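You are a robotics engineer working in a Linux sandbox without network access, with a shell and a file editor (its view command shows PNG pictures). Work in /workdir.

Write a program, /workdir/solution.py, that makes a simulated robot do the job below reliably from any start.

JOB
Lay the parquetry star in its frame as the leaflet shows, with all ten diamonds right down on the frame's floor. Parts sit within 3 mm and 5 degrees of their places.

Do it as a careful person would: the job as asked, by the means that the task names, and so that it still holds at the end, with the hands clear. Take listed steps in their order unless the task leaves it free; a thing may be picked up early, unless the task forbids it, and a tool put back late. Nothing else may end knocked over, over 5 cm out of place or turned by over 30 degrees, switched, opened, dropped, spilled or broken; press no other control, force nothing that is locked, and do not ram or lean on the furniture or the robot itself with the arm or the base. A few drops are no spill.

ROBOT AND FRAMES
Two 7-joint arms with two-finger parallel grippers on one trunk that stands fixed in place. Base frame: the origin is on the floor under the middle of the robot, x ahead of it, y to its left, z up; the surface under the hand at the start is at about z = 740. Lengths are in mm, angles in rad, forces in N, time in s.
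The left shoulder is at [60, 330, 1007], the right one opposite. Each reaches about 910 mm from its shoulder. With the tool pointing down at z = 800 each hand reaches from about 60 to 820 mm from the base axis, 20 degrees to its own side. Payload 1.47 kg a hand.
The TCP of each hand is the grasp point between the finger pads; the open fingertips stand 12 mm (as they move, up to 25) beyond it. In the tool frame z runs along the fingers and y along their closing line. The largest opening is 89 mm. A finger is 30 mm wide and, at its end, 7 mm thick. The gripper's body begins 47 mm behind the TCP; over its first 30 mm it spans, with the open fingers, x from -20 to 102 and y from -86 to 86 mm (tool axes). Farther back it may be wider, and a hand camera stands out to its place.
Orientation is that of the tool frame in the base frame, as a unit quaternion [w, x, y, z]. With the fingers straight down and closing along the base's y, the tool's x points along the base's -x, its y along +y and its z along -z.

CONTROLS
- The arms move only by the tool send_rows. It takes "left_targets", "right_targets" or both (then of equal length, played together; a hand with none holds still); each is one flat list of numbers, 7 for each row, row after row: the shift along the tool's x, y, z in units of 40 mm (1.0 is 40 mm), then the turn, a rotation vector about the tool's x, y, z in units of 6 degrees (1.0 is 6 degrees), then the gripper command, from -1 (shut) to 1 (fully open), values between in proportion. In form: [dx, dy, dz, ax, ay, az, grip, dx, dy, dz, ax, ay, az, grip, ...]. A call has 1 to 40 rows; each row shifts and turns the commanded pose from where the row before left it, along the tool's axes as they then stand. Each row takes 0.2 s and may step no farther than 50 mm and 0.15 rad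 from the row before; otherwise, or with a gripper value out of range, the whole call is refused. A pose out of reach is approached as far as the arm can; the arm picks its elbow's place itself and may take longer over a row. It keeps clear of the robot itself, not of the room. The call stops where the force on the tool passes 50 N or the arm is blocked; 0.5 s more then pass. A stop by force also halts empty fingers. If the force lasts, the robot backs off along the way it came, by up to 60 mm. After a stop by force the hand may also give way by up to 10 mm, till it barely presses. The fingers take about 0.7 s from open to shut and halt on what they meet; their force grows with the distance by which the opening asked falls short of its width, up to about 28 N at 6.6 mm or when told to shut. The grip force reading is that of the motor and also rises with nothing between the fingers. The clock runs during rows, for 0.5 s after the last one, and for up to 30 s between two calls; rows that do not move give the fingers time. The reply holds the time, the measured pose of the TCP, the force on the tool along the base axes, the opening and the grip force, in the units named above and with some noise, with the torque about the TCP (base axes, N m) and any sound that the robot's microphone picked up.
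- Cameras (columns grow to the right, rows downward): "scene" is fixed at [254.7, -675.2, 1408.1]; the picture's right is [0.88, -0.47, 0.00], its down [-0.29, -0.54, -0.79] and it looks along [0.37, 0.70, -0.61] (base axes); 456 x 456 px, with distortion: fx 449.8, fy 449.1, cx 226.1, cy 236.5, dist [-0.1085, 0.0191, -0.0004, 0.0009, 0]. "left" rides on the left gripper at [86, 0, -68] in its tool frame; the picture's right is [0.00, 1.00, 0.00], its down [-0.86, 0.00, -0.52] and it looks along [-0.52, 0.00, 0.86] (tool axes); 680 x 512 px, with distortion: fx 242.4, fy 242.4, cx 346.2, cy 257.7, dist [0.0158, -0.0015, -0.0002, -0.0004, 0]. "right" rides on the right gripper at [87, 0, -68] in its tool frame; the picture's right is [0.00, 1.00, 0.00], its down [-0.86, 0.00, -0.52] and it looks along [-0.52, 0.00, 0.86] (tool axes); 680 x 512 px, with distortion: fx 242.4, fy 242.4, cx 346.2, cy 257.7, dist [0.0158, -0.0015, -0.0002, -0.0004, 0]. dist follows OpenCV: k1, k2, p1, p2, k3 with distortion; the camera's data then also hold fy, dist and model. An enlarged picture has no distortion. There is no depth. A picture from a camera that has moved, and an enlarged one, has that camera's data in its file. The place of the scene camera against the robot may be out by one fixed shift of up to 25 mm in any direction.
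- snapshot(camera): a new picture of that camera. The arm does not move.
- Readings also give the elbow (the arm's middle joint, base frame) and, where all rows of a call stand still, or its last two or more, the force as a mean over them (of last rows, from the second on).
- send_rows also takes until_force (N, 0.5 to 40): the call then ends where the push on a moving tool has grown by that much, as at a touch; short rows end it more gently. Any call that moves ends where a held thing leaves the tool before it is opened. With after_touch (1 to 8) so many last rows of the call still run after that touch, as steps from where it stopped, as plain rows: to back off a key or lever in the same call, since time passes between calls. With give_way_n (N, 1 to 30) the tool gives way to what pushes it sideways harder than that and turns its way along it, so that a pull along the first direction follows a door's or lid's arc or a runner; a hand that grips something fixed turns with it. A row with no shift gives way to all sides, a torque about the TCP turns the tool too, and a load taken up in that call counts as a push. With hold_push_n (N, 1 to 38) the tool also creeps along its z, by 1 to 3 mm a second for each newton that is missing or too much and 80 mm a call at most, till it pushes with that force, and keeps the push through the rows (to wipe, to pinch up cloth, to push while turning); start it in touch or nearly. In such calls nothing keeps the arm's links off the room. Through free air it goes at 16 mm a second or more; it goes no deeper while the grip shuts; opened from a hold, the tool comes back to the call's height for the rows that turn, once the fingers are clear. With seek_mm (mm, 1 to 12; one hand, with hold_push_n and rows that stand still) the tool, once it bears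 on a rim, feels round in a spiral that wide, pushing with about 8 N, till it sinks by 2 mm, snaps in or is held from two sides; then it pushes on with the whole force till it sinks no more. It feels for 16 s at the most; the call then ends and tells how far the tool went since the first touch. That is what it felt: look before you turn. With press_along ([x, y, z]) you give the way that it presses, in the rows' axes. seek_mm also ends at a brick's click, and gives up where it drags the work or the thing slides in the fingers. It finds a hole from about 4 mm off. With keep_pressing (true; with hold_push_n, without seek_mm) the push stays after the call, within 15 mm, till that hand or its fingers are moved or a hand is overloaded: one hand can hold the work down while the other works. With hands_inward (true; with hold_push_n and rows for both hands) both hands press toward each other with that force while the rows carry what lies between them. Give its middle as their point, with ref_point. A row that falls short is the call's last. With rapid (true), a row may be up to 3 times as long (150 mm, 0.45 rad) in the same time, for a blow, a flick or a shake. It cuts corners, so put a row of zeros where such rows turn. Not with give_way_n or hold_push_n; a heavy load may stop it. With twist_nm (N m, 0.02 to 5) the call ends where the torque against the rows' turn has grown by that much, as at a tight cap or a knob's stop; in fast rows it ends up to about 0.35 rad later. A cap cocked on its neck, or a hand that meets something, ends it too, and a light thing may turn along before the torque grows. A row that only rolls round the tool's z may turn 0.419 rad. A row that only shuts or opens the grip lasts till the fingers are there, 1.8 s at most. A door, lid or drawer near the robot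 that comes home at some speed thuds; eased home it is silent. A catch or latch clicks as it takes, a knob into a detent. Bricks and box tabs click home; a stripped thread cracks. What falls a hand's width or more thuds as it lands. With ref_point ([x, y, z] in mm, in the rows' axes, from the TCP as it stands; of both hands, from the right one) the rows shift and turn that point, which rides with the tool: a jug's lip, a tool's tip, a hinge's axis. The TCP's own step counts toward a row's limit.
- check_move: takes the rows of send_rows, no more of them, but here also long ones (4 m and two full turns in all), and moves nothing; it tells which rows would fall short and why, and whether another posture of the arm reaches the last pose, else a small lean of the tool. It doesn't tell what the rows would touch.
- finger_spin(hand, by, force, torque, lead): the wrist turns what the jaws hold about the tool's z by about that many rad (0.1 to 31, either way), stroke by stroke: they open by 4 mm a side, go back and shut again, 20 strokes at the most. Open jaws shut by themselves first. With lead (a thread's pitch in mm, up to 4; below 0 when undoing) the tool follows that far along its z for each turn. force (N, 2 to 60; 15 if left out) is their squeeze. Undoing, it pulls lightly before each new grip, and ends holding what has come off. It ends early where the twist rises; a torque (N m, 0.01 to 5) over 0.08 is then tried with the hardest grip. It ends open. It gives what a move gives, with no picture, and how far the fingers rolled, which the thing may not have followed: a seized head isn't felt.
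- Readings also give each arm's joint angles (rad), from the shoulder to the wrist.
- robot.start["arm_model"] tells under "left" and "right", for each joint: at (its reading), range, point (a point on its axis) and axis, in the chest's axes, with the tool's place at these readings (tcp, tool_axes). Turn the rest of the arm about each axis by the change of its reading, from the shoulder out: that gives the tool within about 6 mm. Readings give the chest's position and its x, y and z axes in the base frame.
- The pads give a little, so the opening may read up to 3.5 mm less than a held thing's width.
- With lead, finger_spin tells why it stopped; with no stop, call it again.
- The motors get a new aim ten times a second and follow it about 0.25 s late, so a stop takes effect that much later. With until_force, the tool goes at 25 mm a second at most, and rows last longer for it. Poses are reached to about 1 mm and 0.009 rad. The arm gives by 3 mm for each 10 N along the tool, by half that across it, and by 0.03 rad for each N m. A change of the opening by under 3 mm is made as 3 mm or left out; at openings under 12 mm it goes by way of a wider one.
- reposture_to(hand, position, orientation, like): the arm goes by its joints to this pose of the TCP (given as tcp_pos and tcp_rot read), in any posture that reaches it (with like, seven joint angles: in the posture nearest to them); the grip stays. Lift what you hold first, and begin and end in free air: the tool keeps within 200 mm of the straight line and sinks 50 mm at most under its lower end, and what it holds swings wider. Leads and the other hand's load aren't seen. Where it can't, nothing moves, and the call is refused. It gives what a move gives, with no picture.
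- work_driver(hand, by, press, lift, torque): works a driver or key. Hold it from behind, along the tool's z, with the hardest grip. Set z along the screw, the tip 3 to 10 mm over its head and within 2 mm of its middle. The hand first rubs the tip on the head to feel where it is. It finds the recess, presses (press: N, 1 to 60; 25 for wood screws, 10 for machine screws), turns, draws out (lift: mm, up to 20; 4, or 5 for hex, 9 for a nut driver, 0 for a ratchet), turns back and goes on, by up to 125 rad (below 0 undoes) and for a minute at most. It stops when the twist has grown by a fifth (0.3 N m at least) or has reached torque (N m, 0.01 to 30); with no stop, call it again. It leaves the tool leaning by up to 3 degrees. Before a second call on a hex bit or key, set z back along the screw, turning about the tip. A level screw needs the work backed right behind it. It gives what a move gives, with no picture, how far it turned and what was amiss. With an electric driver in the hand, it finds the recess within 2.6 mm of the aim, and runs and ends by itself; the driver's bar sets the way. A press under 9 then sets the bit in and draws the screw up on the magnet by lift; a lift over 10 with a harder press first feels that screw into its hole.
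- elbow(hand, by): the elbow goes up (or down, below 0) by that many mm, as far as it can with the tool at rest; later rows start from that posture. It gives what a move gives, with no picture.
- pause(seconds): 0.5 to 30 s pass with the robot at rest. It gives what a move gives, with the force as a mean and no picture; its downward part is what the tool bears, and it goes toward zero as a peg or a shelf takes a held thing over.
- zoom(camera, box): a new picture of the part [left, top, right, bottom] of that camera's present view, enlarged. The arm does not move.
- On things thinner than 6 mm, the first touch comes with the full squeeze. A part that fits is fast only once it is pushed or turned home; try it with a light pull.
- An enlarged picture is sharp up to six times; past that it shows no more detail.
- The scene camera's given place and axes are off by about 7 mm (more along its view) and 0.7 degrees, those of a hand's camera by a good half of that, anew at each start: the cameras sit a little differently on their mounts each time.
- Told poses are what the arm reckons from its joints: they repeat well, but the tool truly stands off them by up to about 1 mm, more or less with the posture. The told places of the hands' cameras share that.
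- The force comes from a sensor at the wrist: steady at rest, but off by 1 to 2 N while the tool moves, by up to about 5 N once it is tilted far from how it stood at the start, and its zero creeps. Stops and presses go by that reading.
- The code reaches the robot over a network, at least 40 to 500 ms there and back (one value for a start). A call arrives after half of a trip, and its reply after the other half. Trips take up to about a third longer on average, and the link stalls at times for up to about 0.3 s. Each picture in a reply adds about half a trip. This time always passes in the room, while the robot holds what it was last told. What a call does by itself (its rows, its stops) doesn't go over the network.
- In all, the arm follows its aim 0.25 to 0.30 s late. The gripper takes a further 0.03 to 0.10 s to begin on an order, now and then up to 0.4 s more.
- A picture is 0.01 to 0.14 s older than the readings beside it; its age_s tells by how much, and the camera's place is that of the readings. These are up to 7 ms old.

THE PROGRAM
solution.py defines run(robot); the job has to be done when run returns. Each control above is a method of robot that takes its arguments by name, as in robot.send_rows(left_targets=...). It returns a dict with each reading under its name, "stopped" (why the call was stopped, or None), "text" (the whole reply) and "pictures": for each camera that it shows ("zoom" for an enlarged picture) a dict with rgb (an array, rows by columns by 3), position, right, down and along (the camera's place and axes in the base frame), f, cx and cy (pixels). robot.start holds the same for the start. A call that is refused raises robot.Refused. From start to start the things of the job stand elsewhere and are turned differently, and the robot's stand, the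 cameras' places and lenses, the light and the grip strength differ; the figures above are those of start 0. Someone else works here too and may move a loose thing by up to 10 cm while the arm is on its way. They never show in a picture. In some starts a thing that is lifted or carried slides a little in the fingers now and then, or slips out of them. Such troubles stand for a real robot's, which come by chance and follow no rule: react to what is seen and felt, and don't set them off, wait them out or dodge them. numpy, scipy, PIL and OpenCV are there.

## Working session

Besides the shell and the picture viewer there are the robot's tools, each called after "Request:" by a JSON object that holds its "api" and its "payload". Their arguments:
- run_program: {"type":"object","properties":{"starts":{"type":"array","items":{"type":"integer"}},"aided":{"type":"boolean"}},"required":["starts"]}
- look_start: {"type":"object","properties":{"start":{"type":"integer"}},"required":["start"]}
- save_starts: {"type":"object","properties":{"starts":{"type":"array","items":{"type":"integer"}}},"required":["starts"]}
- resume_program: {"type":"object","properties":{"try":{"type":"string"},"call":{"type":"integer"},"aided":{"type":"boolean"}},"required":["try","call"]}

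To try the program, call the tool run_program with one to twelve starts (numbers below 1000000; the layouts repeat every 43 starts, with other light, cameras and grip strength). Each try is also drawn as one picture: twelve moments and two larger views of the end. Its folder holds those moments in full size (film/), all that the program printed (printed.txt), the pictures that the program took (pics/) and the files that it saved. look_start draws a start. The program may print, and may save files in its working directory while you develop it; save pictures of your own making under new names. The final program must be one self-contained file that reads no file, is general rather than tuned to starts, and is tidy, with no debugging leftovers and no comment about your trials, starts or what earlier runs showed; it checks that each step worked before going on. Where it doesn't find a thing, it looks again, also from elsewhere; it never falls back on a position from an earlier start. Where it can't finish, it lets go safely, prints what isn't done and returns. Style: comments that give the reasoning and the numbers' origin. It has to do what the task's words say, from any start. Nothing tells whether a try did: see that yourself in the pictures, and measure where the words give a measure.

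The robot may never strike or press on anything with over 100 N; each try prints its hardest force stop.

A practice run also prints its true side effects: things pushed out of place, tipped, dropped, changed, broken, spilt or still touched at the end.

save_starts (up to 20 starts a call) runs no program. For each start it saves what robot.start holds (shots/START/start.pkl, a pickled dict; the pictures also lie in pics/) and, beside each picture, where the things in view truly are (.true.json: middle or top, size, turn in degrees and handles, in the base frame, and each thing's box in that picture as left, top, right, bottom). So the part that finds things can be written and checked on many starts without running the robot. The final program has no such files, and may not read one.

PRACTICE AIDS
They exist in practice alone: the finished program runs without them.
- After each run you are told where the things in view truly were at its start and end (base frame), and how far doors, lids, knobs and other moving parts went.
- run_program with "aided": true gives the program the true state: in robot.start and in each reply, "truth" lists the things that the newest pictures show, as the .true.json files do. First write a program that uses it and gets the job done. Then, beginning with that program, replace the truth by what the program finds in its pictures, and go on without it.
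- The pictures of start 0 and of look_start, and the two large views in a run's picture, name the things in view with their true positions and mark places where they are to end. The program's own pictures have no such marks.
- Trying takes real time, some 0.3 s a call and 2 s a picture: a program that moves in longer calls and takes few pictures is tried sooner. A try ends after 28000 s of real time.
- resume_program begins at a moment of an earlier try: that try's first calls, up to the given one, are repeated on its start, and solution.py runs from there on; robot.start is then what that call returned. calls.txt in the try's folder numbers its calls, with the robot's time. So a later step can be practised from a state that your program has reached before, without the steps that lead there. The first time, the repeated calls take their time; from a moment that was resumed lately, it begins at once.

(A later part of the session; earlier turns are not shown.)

Request:
{"api": "run_program", "payload": {"starts": [47688,19972,93547,76866,80728,84669,23611,45718,58279,70053,26099]}}

```text
start 47688: the program ran to its end; ended at 629 s after 312 calls; force stops 0; side effects: none; picture: runs/056_start47688/film.png
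truly, at the start (base frame, mm): broad diamond middle [501.0, 167.0, 750.0], turned -71.0 degrees; broad diamond middle [541.0, 307.0, 750.0], turned -77.0 degrees; broad diamond middle [618.0, 218.0, 750.0], turned -85.0 degrees; broad diamond middle [725.0, 177.0, 750.0], turned -99.0 degrees; broad diamond middle [679.0, 325.0, 750.0], turned -86.0 degrees; slim diamond middle [485.0, -160.0, 750.0], turned -91.0 degrees; slim diamond middle [402.0, -285.0, 750.0], turned -172.0 degrees; slim diamond middle [562.0, -265.0, 750.0], turned -49.0 degrees; slim diamond middle [677.0, -182.0, 750.0], turned -96.0 degrees; slim diamond middle [701.0, -250.0, 750.0], turned -79.0 degrees; brass finial middle [488.0, 540.0, 895.0], turned -180.0 degrees; spindle middle [534.0, 540.0, 816.0], turned -180.0 degrees; top rail middle [600.0, 540.0, 868.0], turned 180.0 degrees; drawer front middle [535.0, -415.0, 808.0], turned 0.0 degrees; spindle middle [578.0, 540.0, 816.0], turned 180.0 degrees; divider middle [595.0, -415.0, 800.0], turned 0.0 degrees
truly, at the end (base frame, mm): broad diamond middle [625.0, 0.0, 761.0], turned -90.0 degrees; broad diamond middle [598.0, 38.0, 761.0], turned -18.0 degrees; broad diamond middle [553.0, 24.0, 761.0], turned -126.0 degrees; broad diamond middle [597.0, -38.0, 761.0], turned 18.0 degrees; broad diamond middle [552.0, -23.0, 761.0], turned -54.0 degrees; slim diamond middle [638.0, 38.0, 761.0], turned -144.0 degrees; slim diamond middle [520.0, 0.0, 761.0], turned 180.0 degrees; slim diamond middle [637.0, -38.0, 761.0], turned -35.0 degrees; slim diamond middle [564.0, -62.0, 761.0], turned -108.0 degrees; slim diamond middle [566.0, 62.0, 761.0], turned -72.0 degrees; brass finial middle [488.0, 540.0, 895.0], turned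 -180.0 degrees; drawer front middle [535.0, -415.0, 808.0], turned 0.0 degrees; spindle middle [534.0, 540.0, 816.0], turned -180.0 degrees; divider middle [595.0, -415.0, 800.0], turned 0.0 degrees; top rail middle [600.0, 540.0, 868.0], turned 180.0 degrees; spindle middle [578.0, 540.0, 816.0], turned 180.0 degrees
Trying again: the fingers did not close on the sides of the diamond
The star is laid.

start 19972: the program ran to its end; ended at 673 s after 358 calls; force stops 0; side effects: none; picture: runs/056_start19972/film.png
truly, at the start (base frame, mm): broad diamond middle [485.0, 119.0, 750.0], turned -79.0 degrees; broad diamond middle [641.0, 274.0, 750.0], turned -103.0 degrees; broad diamond middle [641.0, 176.0, 750.0], turned -102.0 degrees; broad diamond middle [761.0, 128.0, 750.0], turned -96.0 degrees; broad diamond middle [751.0, 233.0, 750.0], turned -57.0 degrees; slim diamond middle [550.0, -239.0, 750.0], turned -83.0 degrees; slim diamond middle [529.0, -360.0, 750.0], turned -71.0 degrees; slim diamond middle [646.0, -318.0, 750.0], turned -85.0 degrees; slim diamond middle [759.0, -261.0, 750.0], turned -85.0 degrees; slim diamond middle [733.0, -375.0, 750.0], turned -99.0 degrees; drawer front middle [585.0, -465.0, 808.0], turned 0.0 degrees; divider middle [645.0, -465.0, 800.0], turned 0.0 degrees; divider middle [695.0, -465.0, 800.0], turned 0.0 degrees; drawer back middle [745.0, -465.0, 808.0], turned 0.0 degrees; ten-sided frame middle [635.0, -50.0, 752.0], turned -90.0 degrees; slotted block middle [670.0, -465.0, 755.0], turned 0.0 degrees
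truly, at the end (base frame, mm): broad diamond middle [675.0, -49.0, 761.0], turned -90.0 degrees; broad diamond middle [602.0, -73.0, 761.0], turned -54.0 degrees; broad diamond middle [647.0, -11.0, 761.0], turned -18.0 degrees; broad diamond middle [603.0, -25.0, 761.0], turned -126.0 degrees; broad diamond middle [647.0, -88.0, 761.0], turned -162.0 degrees; slim diamond middle [616.0, 13.0, 761.0], turned -72.0 degrees; slim diamond middle [614.0, -112.0, 761.0], turned -108.0 degrees; slim diamond middle [570.0, -49.0, 761.0], turned 0.0 degrees; slim diamond middle [689.0, -12.0, 761.0], turned -144.0 degrees; slim diamond middle [687.0, -88.0, 761.0], turned 143.0 degrees; brass finial middle [538.0, 490.0, 895.0], turned -180.0 degrees; spindle middle [584.0, 490.0, 816.0], turned -180.0 degrees; drawer front middle [585.0, -465.0, 808.0], turned 0.0 degrees; top rail middle [650.0, 490.0, 868.0], turned 180.0 degrees; spindle middle [628.0, 490.0, 816.0], turned 180.0 degrees; divider middle [645.0, -465.0, 800.0], turned 0.0 degrees
Trying again: the diamond has slid in the fingers
The star is laid.

start 93547: the program ran to its end; ended at 706 s after 372 calls; force stops 0; side effects: none; picture: runs/056_start93547/film.png
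truly, at the start (base frame, mm): broad diamond middle [469.0, 130.0, 750.0], turned -59.0 degrees; broad diamond middle [504.0, 276.0, 750.0], turned 153.0 degrees; broad diamond middle [610.0, 159.0, 750.0], turned -51.0 degrees; broad diamond middle [719.0, 142.0, 750.0], turned -97.0 degrees; broad diamond middle [633.0, 282.0, 750.0], turned -107.0 degrees; slim diamond middle [522.0, -231.0, 750.0], turned -96.0 degrees; slim diamond middle [564.0, -370.0, 750.0], turned -133.0 degrees; slim diamond middle [610.0, -280.0, 750.0], turned -92.0 degrees; slim diamond middle [702.0, -209.0, 750.0], turned -68.0 degrees; slim diamond middle [707.0, -351.0, 750.0], turned -81.0 degrees; drawer front middle [535.0, -465.0, 808.0], turned 0.0 degrees; lower drawer side middle [570.0, -680.0, 755.0], turned -90.0 degrees; divider middle [595.0, -465.0, 800.0], turned 0.0 degrees; divider middle [645.0, -465.0, 800.0], turned 0.0 degrees; slotted block middle [620.0, -465.0, 755.0], turned 0.0 degrees; brass finial middle [488.0, 490.0, 895.0], turned -180.0 degrees
truly, at the end (base frame, mm): broad diamond middle [625.0, -49.0, 761.0], turned -88.0 degrees; broad diamond middle [597.0, -11.0, 761.0], turned 162.0 degrees; broad diamond middle [552.0, -26.0, 761.0], turned -126.0 degrees; broad diamond middle [596.0, -88.0, 761.0], turned 18.0 degrees; broad diamond middle [552.0, -73.0, 761.0], turned -54.0 degrees; slim diamond middle [638.0, -11.0, 761.0], turned -143.0 degrees; slim diamond middle [519.0, -50.0, 761.0], turned -180.0 degrees; slim diamond middle [565.0, 13.0, 761.0], turned -72.0 degrees; slim diamond middle [638.0, -89.0, 761.0], turned -35.0 degrees; slim diamond middle [565.0, -112.0, 761.0], turned -108.0 degrees; brass finial middle [488.0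, 490.0, 895.0], turned -180.0 degrees; spindle middle [534.0, 490.0, 816.0], turned -180.0 degrees; drawer front middle [535.0, -465.0, 808.0], turned 0.0 degrees; top rail middle [600.0, 490.0, 868.0], turned 180.0 degrees; spindle middle [578.0, 490.0, 816.0], turned 180.0 degrees; divider middle [595.0, -465.0, 800.0], turned 0.0 degrees
Trying again: the diamond slipped out of the fingers
Trying again: the diamond slipped out of the fingers
Trying again: the slim diamond is not down on the floor of the frame
The star is laid.

start 76866: the program ran to its end; ended at 739 s after 377 calls; force stops 0; side effects: none; picture: runs/056_start76866/film.png
truly, at the start (base frame, mm): broad diamond middle [512.0, 183.0, 750.0], turned -95.0 degrees; broad diamond middle [417.0, 273.0, 750.0], turned -104.0 degrees; broad diamond middle [620.0, 211.0, 750.0], turned -88.0 degrees; broad diamond middle [724.0, 187.0, 750.0], turned -98.0 degrees; broad diamond middle [711.0, 313.0, 750.0], turned -73.0 degrees; slim diamond middle [435.0, -175.0, 750.0], turned -53.0 degrees; slim diamond middle [601.0, -325.0, 750.0], turned -113.0 degrees; slim diamond middle [590.0, -226.0, 750.0], turned -85.0 degrees; slim diamond middle [703.0, -158.0, 750.0], turned -87.0 degrees; slim diamond middle [714.0, -235.0, 750.0], turned -89.0 degrees; drawer front middle [535.0, -415.0, 808.0], turned 0.0 degrees; brass finial middle [488.0, 540.0, 895.0], turned -180.0 degrees; ten-sided frame middle [585.0, 0.0, 752.0], turned -90.0 degrees; divider middle [595.0, -415.0, 800.0], turned 0.0 degrees; divider middle [645.0, -415.0, 800.0], turned 0.0 degrees; spindle middle [534.0, 540.0, 816.0], turned -180.0 degrees
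truly, at the end (base frame, mm): broad diamond middle [626.0, 0.0, 761.0], turned -90.0 degrees; broad diamond middle [553.0, 24.0, 761.0], turned -126.0 degrees; broad diamond middle [598.0, 38.0, 761.0], turned -18.0 degrees; broad diamond middle [552.0, -23.0, 761.0], turned -54.0 degrees; broad diamond middle [597.0, -38.0, 761.0], turned 18.0 degrees; slim diamond middle [638.0, 38.0, 761.0], turned 36.0 degrees; slim diamond middle [638.0, -39.0, 761.0], turned -36.0 degrees; slim diamond middle [566.0, 63.0, 761.0], turned -72.0 degrees; slim diamond middle [520.0, 1.0, 761.0], turned -180.0 degrees; slim diamond middle [565.0, -61.0, 761.0], turned -108.0 degrees; brass finial middle [488.0, 540.0, 895.0], turned -180.0 degrees; drawer front middle [535.0, -415.0, 808.0], turned 0.0 degrees; spindle middle [534.0, 540.0, 816.0], turned -180.0 degrees; divider middle [595.0, -415.0, 800.0], turned 0.0 degrees; top rail middle [600.0, 540.0, 868.0], turned 180.0 degrees; spindle middle [578.0, 540.0, 816.0], turned 180.0 degrees
Trying again: the fingers met something on their way down
Trying again: the diamond slipped out of the fingers
Trying again: the diamond slipped out of the fingers
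Trying again: the diamond slipped out of the fingers
The star is laid.

start 80728: the program ran to its end; ended at 607 s after 301 calls; force stops 0; side effects: none; picture: runs/056_start80728/film.png
truly, at the start (base frame, mm): broad diamond middle [520.0, 181.0, 750.0], turned -87.0 degrees; broad diamond middle [440.0, 291.0, 750.0], turned -70.0 degrees; broad diamond middle [576.0, 280.0, 750.0], turned -86.0 degrees; broad diamond middle [716.0, 178.0, 750.0], turned -94.0 degrees; broad diamond middle [688.0, 285.0, 750.0], turned -107.0 degrees; slim diamond middle [524.0, -163.0, 750.0], turned -85.0 degrees; slim diamond middle [445.0, -248.0, 750.0], turned -122.0 degrees; slim diamond middle [617.0, -268.0, 750.0], turned -88.0 degrees; slim diamond middle [715.0, -183.0, 750.0], turned -105.0 degrees; slim diamond middle [715.0, -293.0, 750.0], turned 27.0 degrees; drawer front middle [535.0, -415.0, 808.0], turned 0.0 degrees; ten-sided frame middle [585.0, 0.0, 752.0], turned -90.0 degrees; divider middle [595.0, -415.0, 800.0], turned 0.0 degrees; brass finial middle [488.0, 540.0, 895.0], turned -180.0 degrees; divider middle [645.0, -415.0, 800.0], turned 0.0 degrees; slotted block middle [620.0, -415.0, 755.0], turned 0.0 degrees
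truly, at the end (base frame, mm): broad diamond middle [626.0, 1.0, 761.0], turned -90.0 degrees; broad diamond middle [598.0, 39.0, 761.0], turned -18.0 degrees; broad diamond middle [553.0, 24.0, 761.0], turned -126.0 degrees; broad diamond middle [553.0, -23.0, 761.0], turned -54.0 degrees; broad diamond middle [597.0, -38.0, 761.0], turned -162.0 degrees; slim diamond middle [566.0, 62.0, 761.0], turned -72.0 degrees; slim diamond middle [639.0, 38.0, 761.0], turned -144.0 degrees; slim diamond middle [521.0, 1.0, 761.0], turned 0.0 degrees; slim diamond middle [565.0, -62.0, 761.0], turned -108.0 degrees; slim diamond middle [638.0, -37.0, 761.0], turned -36.0 degrees; brass finial middle [488.0, 540.0, 895.0], turned -180.0 degrees; drawer front middle [535.0, -415.0, 808.0], turned 0.0 degrees; spindle middle [534.0, 540.0, 816.0], turned -180.0 degrees; divider middle [595.0, -415.0, 800.0], turned 0.0 degrees; top rail middle [600.0, 540.0, 868.0], turned 180.0 degrees; spindle middle [578.0, 540.0, 816.0], turned 180.0 degrees
Trying again: the fingers did not close on the sides of the diamond
The star is laid.

start 84669: the program ran to its end; ended at 558 s after 341 calls; force stops 0; side effects: none; picture: runs/056_start84669/film.png
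truly, at the start (base frame, mm): broad diamond middle [473.0, 123.0, 750.0], turned -83.0 degrees; broad diamond middle [424.0, 231.0, 750.0], turned -121.0 degrees; broad diamond middle [581.0, 147.0, 750.0], turned -105.0 degrees; broad diamond middle [712.0, 133.0, 750.0], turned -100.0 degrees; broad diamond middle [683.0, 259.0, 750.0], turned -114.0 degrees; slim diamond middle [495.0, -235.0, 750.0], turned -83.0 degrees; slim diamond middle [502.0, -320.0, 750.0], turned -108.0 degrees; slim diamond middle [625.0, -278.0, 750.0], turned -86.0 degrees; slim diamond middle [685.0, -224.0, 750.0], turned -104.0 degrees; slim diamond middle [682.0, -369.0, 750.0], turned -102.0 degrees; ten-sided frame middle [585.0, -50.0, 752.0], turned -90.0 degrees; drawer front middle [535.0, -465.0, 808.0], turned 0.0 degrees; divider middle [595.0, -465.0, 800.0], turned 0.0 degrees; brass finial middle [488.0, 490.0, 895.0], turned -180.0 degrees; divider middle [645.0, -465.0, 800.0], turned 0.0 degrees; slotted block middle [620.0, -465.0, 755.0], turned 0.0 degrees
truly, at the end (base frame, mm): broad diamond middle [625.0, -49.0, 761.0], turned -90.0 degrees; broad diamond middle [598.0, -11.0, 761.0], turned -18.0 degrees; broad diamond middle [553.0, -26.0, 761.0], turned -126.0 degrees; broad diamond middle [597.0, -88.0, 761.0], turned 18.0 degrees; broad diamond middle [552.0, -73.0, 761.0], turned -54.0 degrees; slim diamond middle [566.0, 12.0, 761.0], turned -72.0 degrees; slim diamond middle [639.0, -12.0, 761.0], turned -144.0 degrees; slim diamond middle [520.0, -49.0, 761.0], turned 0.0 degrees; slim diamond middle [564.0, -112.0, 761.0], turned -109.0 degrees; slim diamond middle [638.0, -88.0, 761.0], turned 144.0 degrees; brass finial middle [488.0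, 490.0, 895.0], turned -180.0 degrees; spindle middle [534.0, 490.0, 816.0], turned -180.0 degrees; drawer front middle [535.0, -465.0, 808.0], turned 0.0 degrees; top rail middle [600.0, 490.0, 868.0], turned 180.0 degrees; spindle middle [578.0, 490.0, 816.0], turned 180.0 degrees; divider middle [595.0, -465.0, 800.0], turned 0.0 degrees
The star is laid.

start 23611: the program ran to its end; ended at 571 s after 317 calls; force stops 0; side effects: none; picture: runs/056_start23611/film.png
truly, at the start (base frame, mm): broad diamond middle [461.0, 122.0, 750.0], turned -82.0 degrees; broad diamond middle [664.0, 328.0, 750.0], turned 175.0 degrees; broad diamond middle [662.0, 217.0, 750.0], turned -87.0 degrees; broad diamond middle [778.0, 176.0, 750.0], turned -106.0 degrees; broad diamond middle [763.0, 308.0, 750.0], turned -99.0 degrees; slim diamond middle [536.0, -190.0, 750.0], turned -107.0 degrees; slim diamond middle [643.0, -323.0, 750.0], turned -80.0 degrees; slim diamond middle [663.0, -167.0, 750.0], turned -88.0 degrees; slim diamond middle [770.0, -180.0, 750.0], turned -99.0 degrees; slim diamond middle [738.0, -253.0, 750.0], turned -82.0 degrees; lower drawer side middle [620.0, -630.0, 755.0], turned -90.0 degrees; drawer front middle [585.0, -415.0, 808.0], turned 0.0 degrees; brass finial middle [538.0, 540.0, 895.0], turned -180.0 degrees; divider middle [645.0, -415.0, 800.0], turned 0.0 degrees; divider middle [695.0, -415.0, 800.0], turned 0.0 degrees; spindle middle [584.0, 540.0, 816.0], turned -180.0 degrees
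truly, at the end (base frame, mm): broad diamond middle [675.0, 1.0, 761.0], turned -90.0 degrees; broad diamond middle [648.0, 39.0, 761.0], turned 162.0 degrees; broad diamond middle [603.0, 24.0, 761.0], turned -126.0 degrees; broad diamond middle [647.0, -39.0, 761.0], turned 18.0 degrees; broad diamond middle [602.0, -24.0, 761.0], turned -54.0 degrees; slim diamond middle [688.0, 39.0, 761.0], turned -144.0 degrees; slim diamond middle [688.0, -38.0, 761.0], turned -36.0 degrees; slim diamond middle [570.0, 0.0, 761.0], turned 0.0 degrees; slim diamond middle [614.0, -62.0, 761.0], turned -108.0 degrees; slim diamond middle [616.0, 63.0, 761.0], turned -72.0 degrees; brass finial middle [538.0, 540.0, 895.0], turned -180.0 degrees; drawer front middle [585.0, -415.0, 808.0], turned 0.0 degrees; spindle middle [584.0, 540.0, 816.0], turned -180.0 degrees; divider middle [645.0, -415.0, 800.0], turned 0.0 degrees; top rail middle [650.0, 540.0, 868.0], turned 180.0 degrees; spindle middle [628.0, 540.0, 816.0], turned 180.0 degrees
The star is laid.

start 45718: the program ran to its end; ended at 727 s after 364 calls; force stops 0; side effects: none; picture: runs/056_start45718/film.png
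truly, at the start (base frame, mm): broad diamond middle [522.0, 224.0, 750.0], turned -85.0 degrees; broad diamond middle [385.0, 239.0, 750.0], turned -47.0 degrees; broad diamond middle [598.0, 323.0, 750.0], turned -71.0 degrees; broad diamond middle [715.0, 224.0, 750.0], turned -98.0 degrees; broad diamond middle [720.0, 342.0, 750.0], turned -95.0 degrees; slim diamond middle [394.0, -79.0, 750.0], turned -56.0 degrees; slim diamond middle [564.0, -244.0, 750.0], turned 94.0 degrees; slim diamond middle [531.0, -159.0, 750.0], turned -105.0 degrees; slim diamond middle [724.0, -138.0, 750.0], turned -29.0 degrees; slim diamond middle [681.0, -270.0, 750.0], turned -79.0 degrees; drawer front middle [535.0, -365.0, 808.0], turned 0.0 degrees; ten-sided frame middle [585.0, 50.0, 752.0], turned -90.0 degrees; divider middle [595.0, -365.0, 800.0], turned 0.0 degrees; divider middle [645.0, -365.0, 800.0], turned 0.0 degrees; slotted block middle [620.0, -365.0, 755.0], turned 0.0 degrees; brass finial middle [488.0, 590.0, 895.0], turned -180.0 degrees
truly, at the end (base frame, mm): broad diamond middle [626.0, 50.0, 761.0], turned -90.0 degrees; broad diamond middle [552.0, 26.0, 761.0], turned -54.0 degrees; broad diamond middle [597.0, 88.0, 761.0], turned -18.0 degrees; broad diamond middle [553.0, 74.0, 761.0], turned -126.0 degrees; broad diamond middle [598.0, 12.0, 761.0], turned 18.0 degrees; slim diamond middle [565.0, 112.0, 761.0], turned -73.0 degrees; slim diamond middle [520.0, 50.0, 761.0], turned -180.0 degrees; slim diamond middle [638.0, 88.0, 761.0], turned -144.0 degrees; slim diamond middle [565.0, -12.0, 761.0], turned 72.0 degrees; slim diamond middle [638.0, 12.0, 761.0], turned -36.0 degrees; drawer front middle [535.0, -365.0, 808.0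], turned 0.0 degrees; brass finial middle [488.0, 590.0, 895.0], turned -180.0 degrees; divider middle [595.0, -365.0, 800.0], turned 0.0 degrees; spindle middle [534.0, 590.0, 816.0], turned -180.0 degrees; divider middle [645.0, -365.0, 800.0], turned 0.0 degrees; slotted block middle [620.0, -365.0, 755.0], turned 0.0 degrees
Trying again: the diamond slipped out of the fingers
Trying again: the diamond slipped out of the fingers
Trying again: the fingers did not close on the sides of the diamond
The star is laid.

start 58279: the program ran to its end; ended at 563 s after 307 calls; force stops 0; side effects: none; picture: runs/056_start58279/film.png
truly, at the start (base frame, mm): broad diamond middle [456.0, 212.0, 750.0], turned -66.0 degrees; broad diamond middle [494.0, 331.0, 750.0], turned -83.0 degrees; broad diamond middle [600.0, 276.0, 750.0], turned -82.0 degrees; broad diamond middle [716.0, 236.0, 750.0], turned -96.0 degrees; broad diamond middle [627.0, 364.0, 750.0], turned -84.0 degrees; slim diamond middle [500.0, -134.0, 750.0], turned -59.0 degrees; slim diamond middle [530.0, -237.0, 750.0], turned 10.0 degrees; slim diamond middle [625.0, -178.0, 750.0], turned -86.0 degrees; slim diamond middle [671.0, -107.0, 750.0], turned -101.0 degrees; slim diamond middle [681.0, -257.0, 750.0], turned -75.0 degrees; ten-sided frame middle [585.0, 50.0, 752.0], turned -90.0 degrees; drawer front middle [535.0, -365.0, 808.0], turned 0.0 degrees; divider middle [595.0, -365.0, 800.0], turned 0.0 degrees; divider middle [645.0, -365.0, 800.0], turned 0.0 degrees; slotted block middle [620.0, -365.0, 755.0], turned 0.0 degrees; brass finial middle [488.0, 590.0, 895.0], turned -180.0 degrees
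truly, at the end (base frame, mm): broad diamond middle [625.0, 50.0, 761.0], turned -90.0 degrees; broad diamond middle [597.0, 88.0, 761.0], turned -18.0 degrees; broad diamond middle [552.0, 74.0, 761.0], turned -126.0 degrees; broad diamond middle [596.0, 12.0, 761.0], turned 18.0 degrees; broad diamond middle [551.0, 26.0, 761.0], turned -54.0 degrees; slim diamond middle [638.0, 88.0, 761.0], turned -143.0 degrees; slim diamond middle [519.0, 50.0, 761.0], turned 0.0 degrees; slim diamond middle [566.0, 113.0, 761.0], turned -72.0 degrees; slim diamond middle [564.0, -12.0, 761.0], turned -108.0 degrees; slim diamond middle [637.0, 12.0, 761.0], turned -36.0 degrees; drawer front middle [535.0, -365.0, 808.0], turned 0.0 degrees; brass finial middle [488.0, 590.0, 895.0], turned -180.0 degrees; divider middle [595.0, -365.0, 800.0], turned 0.0 degrees; spindle middle [534.0, 590.0, 816.0], turned -180.0 degrees; divider middle [645.0, -365.0, 800.0], turned 0.0 degrees; slotted block middle [620.0, -365.0, 755.0], turned 0.0 degrees
The star is laid.

start 70053: the program ran to its end; ended at 669 s after 352 calls; force stops 0; side effects: none; picture: runs/056_start70053/film.png
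truly, at the start (base frame, mm): broad diamond middle [522.0, 244.0, 750.0], turned -92.0 degrees; broad diamond middle [525.0, 344.0, 750.0], turned -102.0 degrees; broad diamond middle [648.0, 330.0, 750.0], turned -64.0 degrees; broad diamond middle [715.0, 231.0, 750.0], turned -91.0 degrees; broad diamond middle [770.0, 341.0, 750.0], turned -92.0 degrees; slim diamond middle [563.0, -151.0, 750.0], turned -70.0 degrees; slim diamond middle [633.0, -257.0, 750.0], turned -115.0 degrees; slim diamond middle [738.0, -178.0, 750.0], turned -86.0 degrees; slim diamond middle [755.0, -99.0, 750.0], turned -74.0 degrees; slim diamond middle [770.0, -225.0, 750.0], turned -83.0 degrees; lower drawer side middle [620.0, -580.0, 755.0], turned -90.0 degrees; drawer front middle [585.0, -365.0, 808.0], turned 0.0 degrees; brass finial middle [538.0, 590.0, 895.0], turned -180.0 degrees; divider middle [645.0, -365.0, 800.0], turned 0.0 degrees; divider middle [695.0, -365.0, 800.0], turned 0.0 degrees; slotted block middle [670.0, -365.0, 755.0], turned 0.0 degrees
truly, at the end (base frame, mm): broad diamond middle [676.0, 50.0, 761.0], turned -90.0 degrees; broad diamond middle [603.0, 26.0, 761.0], turned -54.0 degrees; broad diamond middle [648.0, 88.0, 761.0], turned -18.0 degrees; broad diamond middle [603.0, 74.0, 761.0], turned -126.0 degrees; broad diamond middle [647.0, 12.0, 761.0], turned 18.0 degrees; slim diamond middle [688.0, 89.0, 761.0], turned -144.0 degrees; slim diamond middle [615.0, -12.0, 761.0], turned -108.0 degrees; slim diamond middle [616.0, 112.0, 761.0], turned -72.0 degrees; slim diamond middle [688.0, 12.0, 761.0], turned 144.0 degrees; slim diamond middle [570.0, 50.0, 761.0], turned -180.0 degrees; drawer front middle [585.0, -365.0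, 808.0], turned 0.0 degrees; brass finial middle [538.0, 590.0, 895.0], turned -180.0 degrees; divider middle [645.0, -365.0, 800.0], turned 0.0 degrees; spindle middle [584.0, 590.0, 816.0], turned -180.0 degrees; divider middle [695.0, -365.0, 800.0], turned 0.0 degrees; slotted block middle [670.0, -365.0, 755.0], turned 0.0 degrees
Trying again: the diamond slipped out of the fingers
Trying again: the fingers did not close on the sides of the diamond
Trying again: the diamond slipped out of the fingers
The star is laid.

start 26099: the program ran to its end; ended at 500 s after 297 calls; force stops 0; side effects: none; picture: runs/056_start26099/film.png
truly, at the start (base frame, mm): broad diamond middle [426.0, 169.0, 750.0], turned -76.0 degrees; broad diamond middle [449.0, 283.0, 750.0], turned -10.0 degrees; broad diamond middle [579.0, 186.0, 750.0], turned -56.0 degrees; broad diamond middle [713.0, 177.0, 750.0], turned -101.0 degrees; broad diamond middle [650.0, 306.0, 750.0], turned -107.0 degrees; slim diamond middle [466.0, -177.0, 750.0], turned -102.0 degrees; slim diamond middle [534.0, -293.0, 750.0], turned -116.0 degrees; slim diamond middle [601.0, -187.0, 750.0], turned -86.0 degrees; slim diamond middle [720.0, -180.0, 750.0], turned -99.0 degrees; slim diamond middle [663.0, -304.0, 750.0], turned -116.0 degrees; brass finial middle [488.0, 540.0, 895.0], turned -180.0 degrees; top rail middle [600.0, 540.0, 868.0], turned 180.0 degrees; spindle middle [534.0, 540.0, 816.0], turned -180.0 degrees; spindle middle [578.0, 540.0, 816.0], turned 180.0 degrees; spindle middle [622.0, 540.0, 816.0], turned 180.0 degrees; gallery base middle [600.0, 540.0, 816.0], turned -180.0 degrees
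truly, at the end (base frame, mm): broad diamond middle [626.0, 0.0, 761.0], turned -90.0 degrees; broad diamond middle [598.0, 38.0, 761.0], turned -18.0 degrees; broad diamond middle [552.0, -24.0, 761.0], turned -54.0 degrees; broad diamond middle [597.0, -38.0, 761.0], turned 18.0 degrees; broad diamond middle [553.0, 24.0, 761.0], turned -126.0 degrees; slim diamond middle [638.0, 38.0, 761.0], turned -143.0 degrees; slim diamond middle [520.0, 1.0, 761.0], turned 180.0 degrees; slim diamond middle [566.0, 62.0, 761.0], turned -72.0 degrees; slim diamond middle [638.0, -39.0, 761.0], turned 144.0 degrees; slim diamond middle [565.0, -62.0, 761.0], turned -108.0 degrees; brass finial middle [488.0, 540.0, 895.0], turned -180.0 degrees; drawer front middle [535.0, -415.0, 808.0], turned 0.0 degrees; spindle middle [534.0, 540.0, 816.0], turned -180.0 degrees; divider middle [595.0, -415.0, 800.0], turned 0.0 degrees; top rail middle [600.0, 540.0, 868.0], turned 180.0 degrees; spindle middle [578.0, 540.0, 816.0], turned 180.0 degrees
The star is laid.
```

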